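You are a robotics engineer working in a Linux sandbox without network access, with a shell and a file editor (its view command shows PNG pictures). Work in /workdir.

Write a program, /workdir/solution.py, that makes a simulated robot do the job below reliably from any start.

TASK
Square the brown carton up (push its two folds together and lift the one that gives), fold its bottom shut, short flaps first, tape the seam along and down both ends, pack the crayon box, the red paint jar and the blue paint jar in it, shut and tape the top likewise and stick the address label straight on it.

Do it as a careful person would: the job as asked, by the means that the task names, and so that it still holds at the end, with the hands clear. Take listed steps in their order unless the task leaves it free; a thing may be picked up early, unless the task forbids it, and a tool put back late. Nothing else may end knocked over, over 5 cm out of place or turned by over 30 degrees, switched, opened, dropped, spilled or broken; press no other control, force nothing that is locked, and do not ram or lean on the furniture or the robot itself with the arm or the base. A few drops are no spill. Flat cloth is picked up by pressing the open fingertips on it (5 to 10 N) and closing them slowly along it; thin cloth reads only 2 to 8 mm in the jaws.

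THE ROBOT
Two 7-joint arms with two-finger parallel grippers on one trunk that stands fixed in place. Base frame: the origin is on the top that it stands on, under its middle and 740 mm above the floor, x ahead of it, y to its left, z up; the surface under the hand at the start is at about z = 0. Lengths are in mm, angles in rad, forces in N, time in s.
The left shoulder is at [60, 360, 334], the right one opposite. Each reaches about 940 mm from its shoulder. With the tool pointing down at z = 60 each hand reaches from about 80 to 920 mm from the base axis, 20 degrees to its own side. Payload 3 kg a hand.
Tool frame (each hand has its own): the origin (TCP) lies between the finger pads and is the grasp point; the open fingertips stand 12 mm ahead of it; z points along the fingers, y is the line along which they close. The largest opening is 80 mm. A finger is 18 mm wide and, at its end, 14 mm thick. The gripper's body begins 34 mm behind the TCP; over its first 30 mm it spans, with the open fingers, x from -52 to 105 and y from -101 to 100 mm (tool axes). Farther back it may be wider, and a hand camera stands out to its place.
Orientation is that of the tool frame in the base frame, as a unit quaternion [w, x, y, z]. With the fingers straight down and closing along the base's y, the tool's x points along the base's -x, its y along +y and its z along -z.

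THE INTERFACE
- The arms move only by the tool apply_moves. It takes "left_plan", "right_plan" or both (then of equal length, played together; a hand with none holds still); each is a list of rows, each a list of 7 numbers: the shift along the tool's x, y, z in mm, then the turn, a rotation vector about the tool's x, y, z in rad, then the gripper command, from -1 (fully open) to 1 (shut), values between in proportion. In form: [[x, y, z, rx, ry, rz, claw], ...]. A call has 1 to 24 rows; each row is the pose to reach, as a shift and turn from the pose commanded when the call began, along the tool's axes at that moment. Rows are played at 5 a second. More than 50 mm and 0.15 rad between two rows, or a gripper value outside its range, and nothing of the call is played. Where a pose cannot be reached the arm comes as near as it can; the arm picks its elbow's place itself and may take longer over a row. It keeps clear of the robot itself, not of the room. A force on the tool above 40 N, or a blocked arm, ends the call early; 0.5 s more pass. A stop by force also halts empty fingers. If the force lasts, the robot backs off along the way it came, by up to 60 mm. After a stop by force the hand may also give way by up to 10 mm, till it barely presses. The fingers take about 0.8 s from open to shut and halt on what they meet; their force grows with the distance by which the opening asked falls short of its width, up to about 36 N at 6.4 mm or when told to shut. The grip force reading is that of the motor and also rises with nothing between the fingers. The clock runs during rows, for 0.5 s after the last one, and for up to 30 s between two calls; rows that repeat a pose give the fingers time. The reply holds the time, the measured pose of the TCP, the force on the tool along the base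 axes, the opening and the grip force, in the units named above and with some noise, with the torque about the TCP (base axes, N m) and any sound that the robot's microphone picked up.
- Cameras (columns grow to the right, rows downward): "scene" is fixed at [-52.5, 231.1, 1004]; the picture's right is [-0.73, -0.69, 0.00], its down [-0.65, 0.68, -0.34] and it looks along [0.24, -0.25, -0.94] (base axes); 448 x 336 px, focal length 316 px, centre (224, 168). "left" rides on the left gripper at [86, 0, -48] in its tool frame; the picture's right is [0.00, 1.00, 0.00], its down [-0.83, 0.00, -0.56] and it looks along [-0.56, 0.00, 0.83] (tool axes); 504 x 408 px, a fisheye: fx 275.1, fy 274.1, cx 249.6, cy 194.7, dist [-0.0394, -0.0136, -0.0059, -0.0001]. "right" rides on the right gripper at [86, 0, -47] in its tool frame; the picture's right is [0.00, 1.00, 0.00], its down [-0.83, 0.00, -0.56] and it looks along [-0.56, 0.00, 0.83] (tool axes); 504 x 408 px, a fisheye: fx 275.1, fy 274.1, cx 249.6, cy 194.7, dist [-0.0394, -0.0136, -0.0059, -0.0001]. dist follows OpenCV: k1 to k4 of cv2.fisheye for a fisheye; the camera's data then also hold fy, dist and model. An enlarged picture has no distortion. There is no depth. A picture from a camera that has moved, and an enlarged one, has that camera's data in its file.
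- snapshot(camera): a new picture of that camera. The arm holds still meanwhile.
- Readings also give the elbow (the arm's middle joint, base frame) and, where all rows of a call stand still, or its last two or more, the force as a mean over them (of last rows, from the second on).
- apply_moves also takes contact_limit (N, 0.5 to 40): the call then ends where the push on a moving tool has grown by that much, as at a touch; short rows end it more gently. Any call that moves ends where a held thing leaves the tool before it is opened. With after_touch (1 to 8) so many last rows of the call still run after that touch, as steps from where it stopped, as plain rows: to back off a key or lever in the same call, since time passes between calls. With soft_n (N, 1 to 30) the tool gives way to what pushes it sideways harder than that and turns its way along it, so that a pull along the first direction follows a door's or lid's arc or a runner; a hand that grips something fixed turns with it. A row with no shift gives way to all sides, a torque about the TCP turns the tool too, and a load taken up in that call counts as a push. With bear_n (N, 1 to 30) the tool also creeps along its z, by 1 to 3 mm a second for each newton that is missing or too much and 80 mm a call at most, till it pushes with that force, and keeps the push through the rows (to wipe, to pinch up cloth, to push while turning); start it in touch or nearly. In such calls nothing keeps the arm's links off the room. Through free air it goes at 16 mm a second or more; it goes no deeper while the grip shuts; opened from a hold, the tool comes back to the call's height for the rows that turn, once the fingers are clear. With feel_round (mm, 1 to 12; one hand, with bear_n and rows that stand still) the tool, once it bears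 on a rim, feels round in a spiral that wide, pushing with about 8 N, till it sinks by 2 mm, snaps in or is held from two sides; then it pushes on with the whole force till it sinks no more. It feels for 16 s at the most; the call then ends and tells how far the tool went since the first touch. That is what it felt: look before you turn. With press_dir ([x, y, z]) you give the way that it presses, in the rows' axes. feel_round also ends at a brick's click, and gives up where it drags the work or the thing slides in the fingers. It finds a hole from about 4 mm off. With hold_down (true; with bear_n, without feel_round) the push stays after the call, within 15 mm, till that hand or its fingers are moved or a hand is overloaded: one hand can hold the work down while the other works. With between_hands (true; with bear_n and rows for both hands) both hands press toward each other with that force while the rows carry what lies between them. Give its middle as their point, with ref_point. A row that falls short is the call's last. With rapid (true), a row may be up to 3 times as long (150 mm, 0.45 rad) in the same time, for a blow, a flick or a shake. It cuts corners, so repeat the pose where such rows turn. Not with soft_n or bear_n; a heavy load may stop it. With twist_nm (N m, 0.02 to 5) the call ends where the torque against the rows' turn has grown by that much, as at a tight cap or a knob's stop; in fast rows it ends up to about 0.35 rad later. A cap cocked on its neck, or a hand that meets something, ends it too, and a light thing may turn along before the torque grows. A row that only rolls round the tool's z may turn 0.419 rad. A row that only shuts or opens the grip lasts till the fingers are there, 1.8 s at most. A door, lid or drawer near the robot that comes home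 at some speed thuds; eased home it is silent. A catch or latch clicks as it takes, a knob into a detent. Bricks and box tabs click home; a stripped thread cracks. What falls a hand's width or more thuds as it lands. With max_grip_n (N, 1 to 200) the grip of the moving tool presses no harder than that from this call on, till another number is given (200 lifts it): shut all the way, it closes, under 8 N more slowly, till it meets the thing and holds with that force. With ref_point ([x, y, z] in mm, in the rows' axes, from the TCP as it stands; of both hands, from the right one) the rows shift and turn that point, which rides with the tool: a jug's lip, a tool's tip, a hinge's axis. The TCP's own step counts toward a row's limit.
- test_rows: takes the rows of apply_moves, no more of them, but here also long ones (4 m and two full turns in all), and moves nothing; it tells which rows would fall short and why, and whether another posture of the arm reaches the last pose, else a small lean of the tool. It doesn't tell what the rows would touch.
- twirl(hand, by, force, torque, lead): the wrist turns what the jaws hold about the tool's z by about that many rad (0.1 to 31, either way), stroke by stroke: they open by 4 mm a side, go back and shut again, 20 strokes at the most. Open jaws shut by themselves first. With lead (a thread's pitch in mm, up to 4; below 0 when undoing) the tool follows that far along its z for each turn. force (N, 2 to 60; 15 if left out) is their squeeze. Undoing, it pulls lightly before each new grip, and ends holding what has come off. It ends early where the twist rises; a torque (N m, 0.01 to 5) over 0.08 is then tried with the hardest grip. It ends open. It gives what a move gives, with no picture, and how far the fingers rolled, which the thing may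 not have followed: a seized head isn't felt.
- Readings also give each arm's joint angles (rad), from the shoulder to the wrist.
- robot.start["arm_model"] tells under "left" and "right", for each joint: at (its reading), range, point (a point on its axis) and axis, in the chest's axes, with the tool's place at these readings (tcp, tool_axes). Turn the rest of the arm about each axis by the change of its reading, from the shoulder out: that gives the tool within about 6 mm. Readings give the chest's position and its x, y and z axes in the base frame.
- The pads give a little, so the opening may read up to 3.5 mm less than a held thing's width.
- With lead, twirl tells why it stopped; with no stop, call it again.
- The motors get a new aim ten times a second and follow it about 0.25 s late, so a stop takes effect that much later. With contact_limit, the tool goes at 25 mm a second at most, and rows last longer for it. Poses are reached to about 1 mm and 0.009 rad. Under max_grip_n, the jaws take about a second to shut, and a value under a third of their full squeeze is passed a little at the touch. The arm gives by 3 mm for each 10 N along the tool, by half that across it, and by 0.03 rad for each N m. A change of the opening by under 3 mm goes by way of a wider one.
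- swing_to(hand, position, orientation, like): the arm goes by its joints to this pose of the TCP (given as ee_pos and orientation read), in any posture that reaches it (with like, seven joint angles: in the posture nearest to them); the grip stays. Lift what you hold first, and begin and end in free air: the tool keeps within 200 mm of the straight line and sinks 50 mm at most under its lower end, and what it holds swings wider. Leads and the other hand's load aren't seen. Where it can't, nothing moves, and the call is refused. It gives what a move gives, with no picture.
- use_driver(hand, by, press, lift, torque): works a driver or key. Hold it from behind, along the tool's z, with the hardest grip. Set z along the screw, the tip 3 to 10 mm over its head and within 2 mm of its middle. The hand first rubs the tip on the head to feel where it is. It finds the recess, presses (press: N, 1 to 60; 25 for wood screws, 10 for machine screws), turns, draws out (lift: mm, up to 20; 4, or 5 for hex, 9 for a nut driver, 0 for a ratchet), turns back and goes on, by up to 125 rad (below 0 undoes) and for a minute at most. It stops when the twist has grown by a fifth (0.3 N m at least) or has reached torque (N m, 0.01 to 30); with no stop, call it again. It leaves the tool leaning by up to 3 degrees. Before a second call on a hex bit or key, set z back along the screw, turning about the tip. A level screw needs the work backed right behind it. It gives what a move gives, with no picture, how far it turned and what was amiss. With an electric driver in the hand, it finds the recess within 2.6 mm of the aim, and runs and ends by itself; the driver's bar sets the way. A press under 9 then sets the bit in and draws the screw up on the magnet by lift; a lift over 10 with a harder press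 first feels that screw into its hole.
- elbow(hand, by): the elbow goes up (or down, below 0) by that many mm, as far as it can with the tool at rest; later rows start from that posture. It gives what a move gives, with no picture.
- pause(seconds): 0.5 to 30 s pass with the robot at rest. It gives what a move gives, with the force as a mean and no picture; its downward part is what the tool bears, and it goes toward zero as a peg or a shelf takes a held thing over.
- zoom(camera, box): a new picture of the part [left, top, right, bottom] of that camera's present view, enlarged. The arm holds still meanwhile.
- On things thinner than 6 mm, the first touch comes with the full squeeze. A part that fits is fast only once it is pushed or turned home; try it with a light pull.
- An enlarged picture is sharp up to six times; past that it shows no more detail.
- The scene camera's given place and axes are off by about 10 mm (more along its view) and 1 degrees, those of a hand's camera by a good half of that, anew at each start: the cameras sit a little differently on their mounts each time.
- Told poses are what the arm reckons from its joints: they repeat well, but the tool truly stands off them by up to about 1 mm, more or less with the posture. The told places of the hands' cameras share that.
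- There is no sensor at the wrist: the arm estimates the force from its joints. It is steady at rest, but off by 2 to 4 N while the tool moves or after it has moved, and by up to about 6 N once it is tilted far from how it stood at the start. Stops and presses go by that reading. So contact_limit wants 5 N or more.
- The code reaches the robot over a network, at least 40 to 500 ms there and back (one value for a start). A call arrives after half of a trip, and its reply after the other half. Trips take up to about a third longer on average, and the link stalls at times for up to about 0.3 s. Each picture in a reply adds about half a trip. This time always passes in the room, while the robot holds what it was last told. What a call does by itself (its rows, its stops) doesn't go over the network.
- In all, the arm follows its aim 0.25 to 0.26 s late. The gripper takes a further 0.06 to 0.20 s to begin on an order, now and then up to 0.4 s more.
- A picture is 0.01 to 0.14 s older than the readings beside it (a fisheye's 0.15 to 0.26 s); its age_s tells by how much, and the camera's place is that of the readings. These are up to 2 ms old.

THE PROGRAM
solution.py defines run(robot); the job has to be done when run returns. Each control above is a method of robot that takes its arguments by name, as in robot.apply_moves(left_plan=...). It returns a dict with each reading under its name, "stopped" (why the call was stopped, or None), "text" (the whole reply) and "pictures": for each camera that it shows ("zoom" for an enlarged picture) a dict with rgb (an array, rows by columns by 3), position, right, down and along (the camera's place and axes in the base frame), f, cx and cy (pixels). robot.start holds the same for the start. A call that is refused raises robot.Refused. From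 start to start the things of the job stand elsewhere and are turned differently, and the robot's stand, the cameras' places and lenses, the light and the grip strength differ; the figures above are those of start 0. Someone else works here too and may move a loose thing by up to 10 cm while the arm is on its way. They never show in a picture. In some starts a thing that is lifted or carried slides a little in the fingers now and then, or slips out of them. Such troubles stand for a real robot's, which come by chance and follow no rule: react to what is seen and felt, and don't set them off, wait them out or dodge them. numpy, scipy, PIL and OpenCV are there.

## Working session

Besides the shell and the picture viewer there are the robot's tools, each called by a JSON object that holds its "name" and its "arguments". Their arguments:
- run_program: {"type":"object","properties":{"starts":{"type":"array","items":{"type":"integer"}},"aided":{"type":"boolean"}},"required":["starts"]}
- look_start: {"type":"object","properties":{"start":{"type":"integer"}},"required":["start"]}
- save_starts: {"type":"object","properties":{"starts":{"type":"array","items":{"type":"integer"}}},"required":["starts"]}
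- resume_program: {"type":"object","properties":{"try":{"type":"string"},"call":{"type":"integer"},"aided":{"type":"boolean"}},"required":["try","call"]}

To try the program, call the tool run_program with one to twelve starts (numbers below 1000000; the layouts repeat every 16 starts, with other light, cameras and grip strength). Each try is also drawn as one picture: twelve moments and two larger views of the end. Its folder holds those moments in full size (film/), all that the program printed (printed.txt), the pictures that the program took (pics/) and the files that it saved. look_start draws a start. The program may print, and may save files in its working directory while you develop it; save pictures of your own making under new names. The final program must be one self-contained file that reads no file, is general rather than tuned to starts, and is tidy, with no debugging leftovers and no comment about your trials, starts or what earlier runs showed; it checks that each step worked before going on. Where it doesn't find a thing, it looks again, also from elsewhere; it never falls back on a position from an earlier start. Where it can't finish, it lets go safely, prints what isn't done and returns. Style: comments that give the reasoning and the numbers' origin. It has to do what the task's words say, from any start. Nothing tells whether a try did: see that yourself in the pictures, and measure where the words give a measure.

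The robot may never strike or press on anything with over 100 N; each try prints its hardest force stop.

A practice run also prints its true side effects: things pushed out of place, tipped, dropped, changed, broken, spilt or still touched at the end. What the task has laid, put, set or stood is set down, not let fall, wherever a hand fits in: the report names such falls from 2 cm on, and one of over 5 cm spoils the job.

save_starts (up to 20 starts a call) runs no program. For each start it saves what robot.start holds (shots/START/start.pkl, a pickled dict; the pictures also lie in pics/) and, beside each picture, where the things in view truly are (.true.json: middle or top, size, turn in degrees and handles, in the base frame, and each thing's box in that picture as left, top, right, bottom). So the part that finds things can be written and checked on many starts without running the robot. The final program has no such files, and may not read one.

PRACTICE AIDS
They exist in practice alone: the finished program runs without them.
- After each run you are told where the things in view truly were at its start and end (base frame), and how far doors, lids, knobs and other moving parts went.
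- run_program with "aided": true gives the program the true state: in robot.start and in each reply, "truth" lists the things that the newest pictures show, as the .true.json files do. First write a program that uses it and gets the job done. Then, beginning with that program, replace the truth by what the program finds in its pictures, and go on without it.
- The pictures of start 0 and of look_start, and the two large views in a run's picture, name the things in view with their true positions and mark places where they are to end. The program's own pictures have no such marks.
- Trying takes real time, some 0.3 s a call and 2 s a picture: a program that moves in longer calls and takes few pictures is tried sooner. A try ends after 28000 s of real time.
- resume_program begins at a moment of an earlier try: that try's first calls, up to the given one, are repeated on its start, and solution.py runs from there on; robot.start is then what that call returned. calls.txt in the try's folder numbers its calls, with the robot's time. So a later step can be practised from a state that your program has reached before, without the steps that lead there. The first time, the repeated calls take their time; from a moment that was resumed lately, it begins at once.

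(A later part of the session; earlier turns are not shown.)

{"name": "run_program", "arguments": {"starts": [3,10], "aided": true}}

```text
start 3: the program ran to its end; ended at 815 s after 390 calls; force stops 1, the hardest at 46 N; side effects: parcel back top is still touched; parcel front top is still touched; parcel gun is still touched; picture: runs/053_start3/film.png
truly, at the start (base frame, mm): crayon box middle [386.0, 235.0, 17.0], turned 171.0 degrees; brown carton inside top [111.0, -147.0, 74.0], turned -61.0 degrees; paint jar middle [412.0, 141.0, 26.0], turned 168.0 degrees; paint jar middle [324.0, 160.0, 26.0], turned 168.0 degrees; address label middle [8.0, 129.0, 75.0], turned -68.0 degrees; carton leaflet middle [497.0, -146.0, 133.0], turned -82.0 degrees; goods board middle [377.0, 194.0, 3.0], turned 168.0 degrees; purple painting shirt middle [370.0, 541.0, 6.0], its own corners (two of the hem, then the upper outer ends) [[203.0, 310.0, 8.0], [536.0, 310.0, 3.0], [622.0, 655.0, 3.0], [118.0, 655.0, 8.0]], the middle of its top edge [370.0, 744.0, 6.0], 100% lying open; orange painting shirt middle [330.0, 541.0, 2.0], its own corners (two of the hem, then the upper outer ends) [[163.0, 310.0, 2.0], [497.0, 310.0, 2.0], [582.0, 656.0, 2.0], [78.0, 656.0, 3.0]], the middle of its top edge [330.0, 744.0, 2.0], 100% lying open; brown carton right top flap middle [300.0, -238.0, 4.0], turned to -0.0 degrees (shut 90.0, open 0.0); brown carton back top flap middle [289.0, -209.0, 11.0], turned to 0.0 degrees (shut 90.0, open 0.0)
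truly, at the end (base frame, mm): brown carton middle [518.0, -103.0, 50.0], turned -72.0 degrees; crayon box middle [461.0, -175.0, 18.0], turned -167.0 degrees; paint jar middle [415.0, -119.0, 26.0], turned 169.0 degrees; paint jar middle [475.0, -101.0, 26.0], turned 19.0 degrees; address label middle [8.0, 129.0, 75.0], turned -68.0 degrees; brown carton left top flap middle [430.0, -63.0, 92.0], turned to 92.9 degrees (shut 90.0, open 0.0); brown carton back top flap middle [416.0, -138.0, 99.0], turned to 87.9 degrees (shut 90.0, open 0.0); brown carton front top flap middle [484.0, -114.0, 99.0], turned to 88.0 degrees (shut 90.0, open 0.0); brown carton left wall middle [418.0, -29.0, 50.0], turned to 89.4 degrees (shut 90.0, open 0.0); brown carton back wall middle [382.0, -149.0, 50.0], turned to 90.6 degrees (shut 90.0, open 0.0); brown carton right top flap middle [471.0, -189.0, 92.0], turned to 94.0 degrees (shut 90.0, open 0.0); brown carton right bottom flap middle [471.0, -189.0, 5.0], turned to 89.7 degrees (shut 90.0, open 0.0); brown carton right wall middle [482.0, -222.0, 50.0], turned to 89.4 degrees (shut 90.0, open 0.0); red tape gun middle [533.0, -359.0, 88.0], turned 120.0 degrees; goods board middle [377.0, 194.0, 3.0], turned 168.0 degrees; carton leaflet middle [513.0, -831.0, 133.0], turned -91.0 degrees
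truly, parts that move: brown carton right top flap turns from 90 (shut) to 0 (open) degrees: -0 at the start, -145.3 to 155.1 on the way, 94 at the end; brown carton back top flap turns from 90 (shut) to 0 (open) degrees: 0 at the start, -101 to 90.5 on the way, 87.9 at the end; brown carton back wall turns from 90 (shut) to 0 (open) degrees: 178 at the start, 50.4 to 178 on the way, 90.6 at the end; brown carton front top flap turns from 90 (shut) to 0 (open) degrees: 0 at the start, -99.9 to 90.4 on the way, 88 at the end; brown carton left top flap turns from 90 (shut) to 0 (open) degrees: 0 at the start, -147.4 to 153.1 on the way, 92.9 at the end; brown carton back bottom flap turns from 90 (shut) to 0 (open) degrees: 0 at the start, -1.4 to 90.3 on the way, 90 at the end; brown carton left wall turns from 90 (shut) to 0 (open) degrees: 2 at the start, 2 to 129.6 on the way, 89.4 at the end; brown carton front bottom flap turns from 90 (shut) to 0 (open) degrees: 0 at the start, -1.5 to 90.3 on the way, 90 at the end

start 10: the program ran to its end; ended at 387 s after 154 calls; force stops 0; side effects: parcel back bottom is still touched; parcel gun is still touched; picture: runs/053_start10/film.png
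truly, at the start (base frame, mm): crayon box middle [214.0, 38.0, 17.0], turned -86.0 degrees; brown carton inside top [50.0, -184.0, 74.0], turned -86.0 degrees; paint jar middle [300.0, 84.0, 26.0], turned -89.0 degrees; paint jar middle [301.0, -6.0, 26.0], turned -89.0 degrees; address label middle [7.0, 149.0, 75.0], turned -105.0 degrees; carton leaflet middle [514.0, -176.0, 133.0], turned -97.0 degrees; red tape gun middle [172.0, -545.0, 29.0], turned 16.0 degrees; brown carton back top flap middle [184.0, -316.0, 11.0], turned to 0.0 degrees (shut 90.0, open 0.0)
truly, at the end (base frame, mm): brown carton middle [391.0, -164.0, 119.0], turned -74.0 degrees; crayon box middle [214.0, 38.0, 17.0], turned -86.0 degrees; brown carton inside top [460.0, -144.0, 161.0], turned -74.0 degrees; paint jar middle [300.0, 84.0, 26.0], turned -89.0 degrees; paint jar middle [301.0, -6.0, 26.0], turned -89.0 degrees; address label middle [7.0, 149.0, 75.0], turned -105.0 degrees; brown carton back bottom flap middle [496.0, -138.0, 167.0], turned to 90.3 degrees (shut 90.0, open 0.0); brown carton back wall middle [530.0, -127.0, 119.0], turned to 91.9 degrees (shut 90.0, open 0.0); red tape gun middle [481.0, -227.0, 323.0], turned -71.0 degrees; brown carton left bottom flap middle [441.0, -83.0, 163.0], turned to 90.0 degrees (shut 90.0, open 0.0); brown carton right bottom flap middle [480.0, -209.0, 163.0], turned to 90.0 degrees (shut 90.0, open 0.0); brown carton front bottom flap middle [425.0, -154.0, 167.0], turned to 90.3 degrees (shut 90.0, open 0.0); brown carton left wall middle [432.0, -48.0, 119.0], turned to 88.1 degrees (shut 90.0, open 0.0); brown carton right wall middle [489.0, -243.0, 119.0], turned to 88.1 degrees (shut 90.0, open 0.0); brown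 carton left top flap middle [432.0, -48.0, 39.0], turned to 0.4 degrees (shut 90.0, open 0.0); brown carton right top flap middle [489.0, -243.0, 39.0], turned to -0.0 degrees (shut 90.0, open 0.0)
truly, parts that move: brown carton back top flap turns from 90 (shut) to 0 (open) degrees: 0 at the start, 0 to 0.6 on the way, 0.4 at the end; brown carton front top flap turns from 90 (shut) to 0 (open) degrees: 0 at the start, 0 to 1 on the way, 0.5 at the end; brown carton left top flap turns from 90 (shut) to 0 (open) degrees: 0 at the start, 0 to 0.5 on the way, 0.4 at the end; brown carton back wall turns from 90 (shut) to 0 (open) degrees: 178 at the start, 50.8 to 178 on the way, 91.9 at the end; brown carton left wall turns from 90 (shut) to 0 (open) degrees: 2 at the start, 2 to 129.2 on the way, 88.1 at the end; brown carton back bottom flap turns from 90 (shut) to 0 (open) degrees: 0 at the start, -1.5 to 90.3 on the way, 90.3 at the end; brown carton left bottom flap turns from 90 (shut) to 0 (open) degrees: 0 at the start, 0 to 145.1 on the way, 90 at the end; brown carton front bottom flap turns from 90 (shut) to 0 (open) degrees: 0 at the start, -1.4 to 90.3 on the way, 90.3 at the end
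```

```bash
cd /workdir; python3 lg.py 053 1 70 999 | tail -110
```

```text
120 s4 spot carton 200 sup 0.38 [468.5 -143.0] 106.3 moved 10.2 ERR [-0.96 10.1] 2.67 z 119.0 tilt 90
124 s4 swing left [349.3 -160.3 306.5] q [1.00 0.03 0.14 2.25 -1.23 0.63 -1.93] off 0.15 None
126 s4 spot carton 200 sup 0.22 [460.5 -145.7] 107.9 moved 1.77 ERR [1.39 1.62] 1.15 z 119.0 tilt 90
132 s4 spot carton 16 sup 0.33 [461.5 -146.2] 109.3 moved 1.12 ERR [4.00 2.34] -0.26 z 119.0 tilt 90
134 s4 fold long 94 None [3.60 0.70 8.20] [-5.60 1.10 5.80]
135 s4 STATE back B=87 front B=85 front T=1 left B=90 right B=90
137 s5 STEP 5 taping the bottom clock 311.0 real 305 cpu 59
145 s5 spot tape gun 16 sup 0.50 [139.5 -550.6] 17.0 moved 3.37 ERR [-2.49 0.30] -1.01 z 29.0
147 s5 take tape gun 22.1
158 s5 swing left [443.9 -93.7 316.0] q [0.67 0.04 0.19 2.13 0.13 0.72 -0.47] off 0.19 None
159 s5 spot carton 16 sup 0.47 [461.2 -145.5] 103.1 moved 0.79 ERR [-0.12 0.16] 0.88 z 119.0 tilt 90
161 s5 spot carton 16 sup 0.46 [460.8 -145.7] 103.2 moved 0.56 ERR [0.16 -0.38] 0.76 z 119.0 tilt 90
162 s5 held tape gun [-3.20 -1.72 28.8] 111.0 89 w 21.8
164 s5 holding [0.70 2.10 6.20]
166 s5 TEXT heard: rip
166 s5 press (-108 -43 50) [0.00 0.00 0.00] 0.69 [-6.00 -1.05 -2.20] 21.8
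167 s5 TEXT heard: rip
167 s5 rolled (-99 13 72) [-99.4 -0.35 13.3] [-1.15 0.37 -2.10] (rip)
168 s5 press (-95 8 76) [0.00 0.00 0.00] 2.55 [-2.31 -1.51 -1.10] 21.8
169 s5 TEXT heard: rip
169 s5 press (-95 8 76) [0.00 0.00 -2.55] 0.23 [-2.28 -1.41 5.20] 21.8
170 s5 TEXT heard: rip, rip
170 s5 rolled (-40 8 88) [-38.7 -1.24 9.00] [-1.73 -0.82 6.10] (rip rip)
176 s5 holding [-1.90 4.10 8.20]
177 s5 TEXT heard: rip, rip, rip
178 s5 TEXT heard: rip, rip
179 s5 rolled (120 -8 155) [119.5 0.56 -10.4] [1.45 0.48 -1.40] (rip rip rip rip rip)
180 s5 TEXT heard: rip
180 s5 press (108 -8 155) [0.00 0.00 0.00] 2.55 [6.04 -0.09 -3.60] 21.8
181 s5 press (108 -8 155) [-2.55 0.00 0.00] 1.11 [9.00 0.25 -2.00] 21.8
182 s5 TEXT heard: rip
182 s5 rolled (108 -50 155) [110.6 0.74 -52.5] [8.11 -0.88 -0.10] (rip)
185 s5 TEXT heard: snap
188 s5 held tape gun [-2.02 -2.09 28.6] -78.0 89 w 21.8
189 s5 refused right [0.68 -1.05 0.28 2.81 -2.54 2.60 -0.02] it found no way there; nothing moved
193 s5 refused right [0.81 -0.70 -1.56 2.55 2.16 -0.26 -0.44] it found no way there; nothing moved
197 s5 refused right [0.94 -0.47 -2.34 2.48 -1.70 -0.21 -1.95] it found no way there; nothing moved
206 s5 spot tape gun 16 sup 0.54 [250.3 -550.2] 8.64 moved 0.33 ERR [-1.54 -1.62] 1.36 z 29.0
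210 s5 tape left (2.40 2.30 2.30 2.30 2.30 2.20 2.20 2.30 2.10)
210 s5 tape left (0.50 0.50 0.40 0.40 0.30 0.30 0.20 0.20 0.10 0.10 0.10 0.10 0.10 0.20 0.20 0.20 0.30 0.40 0.50 0.60 0.70 0.80 1.00 1.10 1.10)
215 s5 tape right (2.40 2.40 2.30 2.40 2.30 2.30 2.30 2.30 2.30)
215 s5 tape right (2.30 2.30 2.30 2.30 2.30 2.30 2.30 2.30 2.20 2.30 2.20 2.20 2.00 1.80 1.50 1.10 0.90 0.60 0.50 0.40 0.40 0.30 0.40 0.40 0.40)
215 s6 STEP 6 turning the carton over clock 468.6 real 511 cpu 79
215 s6 place [420.0 -212.0] 114.0 3.07
215 s6 place [450.0 -212.0] 114.0 2.59
215 s6 place [420.0 -242.0] 114.0 2.67
215 s6 place [450.0 -242.0] 114.0 1.77
215 s6 place [420.0 -272.0] 114.0 2.19
215 s6 place [450.0 -272.0] 114.0 2.36
215 s6 place [420.0 -302.0] 114.0 1.69
215 s6 place [450.0 -302.0] 114.0 2.13
217 s6 choices left 72 (2 joint@(0, 4)/24)
230 s6 spot carton 16 sup 0.52 [463.0 -148.5] 104.2 moved 3.55 ERR [3.13 -0.58] -0.21 z 119.0 tilt 90
232 s6 squeeze 6.78
248 s6 spot carton 16 sup 0.62 [426.1 -207.4] 112.9 moved 2.83 ERR [3.92 0.60] 0.08 z 145.0 tilt 180
250 s6 squeeze 6.19
252 s7 STEP 7 spreading the top flaps clock 543.4 real 579 cpu 92
261 s7 spot carton 16 sup 0.43 [421.8 -212.5] 113.6 moved 1.82 ERR [2.58 1.83] 0.36 z 50.0 tilt 90
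263 s7 fold short -152 None [-1.70 4.90 1.70] [0.90 -3.90 -0.80]
264 s7 STATE back B=90 back T=1 front B=90 left B=90 left T=-147 right B=90 right T=-145
272 s7 spot carton 16 sup 0.44 [426.7 -213.0] 112.1 moved 5.02 ERR [4.58 6.19] 0.90 z 50.0 tilt 90
274 s7 fold long -118 None [-8.10 -4.80 7.10] [6.10 5.10 7.10]
275 s7 STATE back B=90 back T=-101 front B=90 front T=-100 left T=-77 right B=90 right T=-76
276 s8 STEP 8 parking clock 588.1 real 617 cpu 94
277 s9 STEP 9 packing the crayon box clock 591.2 real 619 cpu 94
281 s9 spot crayon box 16 sup 0.91 [386.1 236.9] 81.1 moved 0.35 ERR [-1.88 -0.23] -0.08 z 17.0
283 s9 take crayon box 50.4
286 s9 spot carton 16 sup 0.53 [429.0 -213.3] 114.8 moved 2.26 ERR [1.91 1.70] 0.17 z 50.0 tilt 90
287 s9 held crayon box [-0.19 -0.58 10.1] -163.0 25 w 50.4
289 s9 rows left t 614.8 [415.2 -250.1 46.5] err [0.63 -0.59 3.75] 0.00 F [0.90 -0.40 -0.70] w 50.4 q [0.70 0.87 0.31 1.64 0.77 0.59 0.56] row 17 (left hand): touch
292 s9 spot crayon box 16 sup 0.78 [438.1 -250.6] 109.2 moved 6.25 ERR [1.60 -0.40] 0.76 z 18.0
292 s9 item at [-37.8 7.40 8.00]
292 s10 STEP 10 packing the red paint jar clock 618.0 real 646 cpu 96
296 s10 spot red paint jar 16 sup 0.92 [411.6 141.5] 0.00 moved 0.35 ERR [0.42 -0.50] -12.0 z 26.0
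298 s10 take red paint jar 46.6
301 s10 spot carton 16 sup 0.36 [426.8 -209.8] 114.8 moved 4.16 ERR [-2.21 1.13] 0.17 z 50.0 tilt 90
302 s10 held red paint jar [-0.48 0.46 19.2] 177.0 12 w 46.6
304 s10 rows left t 637.9 [399.3 -211.9 51.1] err [0.50 -0.41 3.42] 0.00 F [1.00 0.30 -0.30] w 46.6 q [0.89 0.80 0.08 1.64 0.51 0.85 1.56] row 17 (left hand): touch
307 s10 spot red paint jar 16 sup 0.92 [394.4 -214.5] 143.8 moved 3.64 ERR [1.22 -1.01] 31.2 z 26.0 tilt 7
307 s10 item at [9.24 31.4 8.00]
307 s11 STEP 11 packing the blue paint jar clock 641.4 real 669 cpu 97
311 s11 spot blue paint jar 16 sup 0.92 [324.4 160.1] 0.00 moved 0.90 ERR [-0.43 -0.07] -12.0 z 26.0
313 s11 take blue paint jar 46.6
316 s11 spot carton 16 sup 0.04 [428.5 -215.8] 114.8 moved 6.25 ERR [0.41 -0.36] 0.17 z 50.0 tilt 90
317 s11 held blue paint jar [-0.15 -0.54 20.6] 28.0 12 w 46.6
319 s11 rows left t 663.0 [447.9 -195.6 50.1] err [-0.02 -0.03 2.42] 0.01 F [-1.60 2.70 1.50] w 46.6 q [0.95 0.79 0.09 1.67 -0.75 0.76 -1.67] row 17 (left hand): touch
322 s11 spot blue paint jar 16 sup 0.92 [453.0 -191.2] -94.2 moved 3.58 ERR [-1.10 -1.12] 30.2 z 26.0 tilt 6
322 s11 item at [12.0 -32.6 8.00]
322 s12 STEP 12 folding the top shut clock 666.2 real 694 cpu 98
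331 s12 spot carton 16 sup 0.62 [427.8 -216.3] 114.8 moved 0.90 ERR [0.55 -1.25] 0.17 z 50.0 tilt 90
334 s12 fold short 160 None [0.50 -4.50 2.20] [-2.00 5.80 1.90]
335 s12 STATE back B=90 back T=-51 front B=90 left B=90 left T=152 right B=90 right T=155
344 s12 spot carton 16 sup 0.15 [430.0 -218.8] 115.2 moved 3.36 ERR [4.61 0.20] -0.21 z 50.0 tilt 90
346 s12 fold long 94 None [-0.20 -0.70 6.50] [-0.40 2.50 6.00]
347 s12 STATE back T=86 front T=88 left B=90 left T=93 right B=90 right T=94
349 s13 STEP 13 bringing it to the taping place clock 748.1 real 791 cpu 101
349 s13 place [460.0 -145.0] 112.0 8
358 s13 spot carton 16 sup 0.39 [429.5 -217.5] 112.7 moved 1.35 ERR [3.67 1.65] 0.33 z 50.0 tilt 90
360 s13 squeeze 12.1
362 s14 STEP 14 taping the top clock 766.1 real 815 cpu 102
371 s14 spot tape gun 16 sup 0.55 [250.3 -550.0] 8.83 moved 0.13 ERR [-1.57 -1.74] 1.17 z 29.0
373 s14 take tape gun 21.8
375 s14 refused right [-2.08 1.01 1.74 2.80 1.47 -0.18 -0.27] it found no way there; nothing moved
382 s14 spot carton 16 sup 0.56 [458.8 -146.0] 111.2 moved 1.60 ERR [1.58 1.40] 0.80 z 50.0 tilt 90
383 s14 held tape gun [-2.43 -1.72 28.3] 114.0 89 w 21.8
385 s14 holding [2.00 0.50 7.00]
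386 s14 TEXT heard: thud
386 s14 rows right t 815.1 [567.6 -437.4 210.9] err [16.9 -46.0 33.6] 0.04 F [0.60 -0.20 0.40] w 21.8 q [-1.94 1.50 1.25 2.54 -1.11 0.16 0.06] row 8 (right hand): the force on the tool passed its limit at 46 N (the readings are from after
386 s14 CRASH ne 1836, in dev_run
386 s14 <run_path>.Failed: a move was stopped (row 8 (right hand): the force on the tool passed its limit at 46 N (the readings are from after the stop)
```

```bash
cd /workdir && ls && wc -l src/*.py
```

```text
a.py
a2.py
build.py
cam.py
ed.py
last.sh
lg.py
lib.py
m.sh
mock.py
mont.py
pics
runs
s1.py
s10.py
s11.py
s12.py
s2.py
s3.py
s4.py
s5.py
s6.py
s7.py
s8.py
s9.py
shots
solution.py
sp.py
src
src_probe
start0
t
tr.py
v
vw.py
ws.py
  227 src/a_geom.py
   91 src/b_kin.py
   20 src/base0.py
  358 src/c_motion.py
  192 src/d_view.py
  115 src/dev.py
   83 src/e_things.py
  103 src/f_eyes.py
  288 src/g_carton.py
  163 src/h_tape.py
  232 src/i_job.py
 1872 total
```

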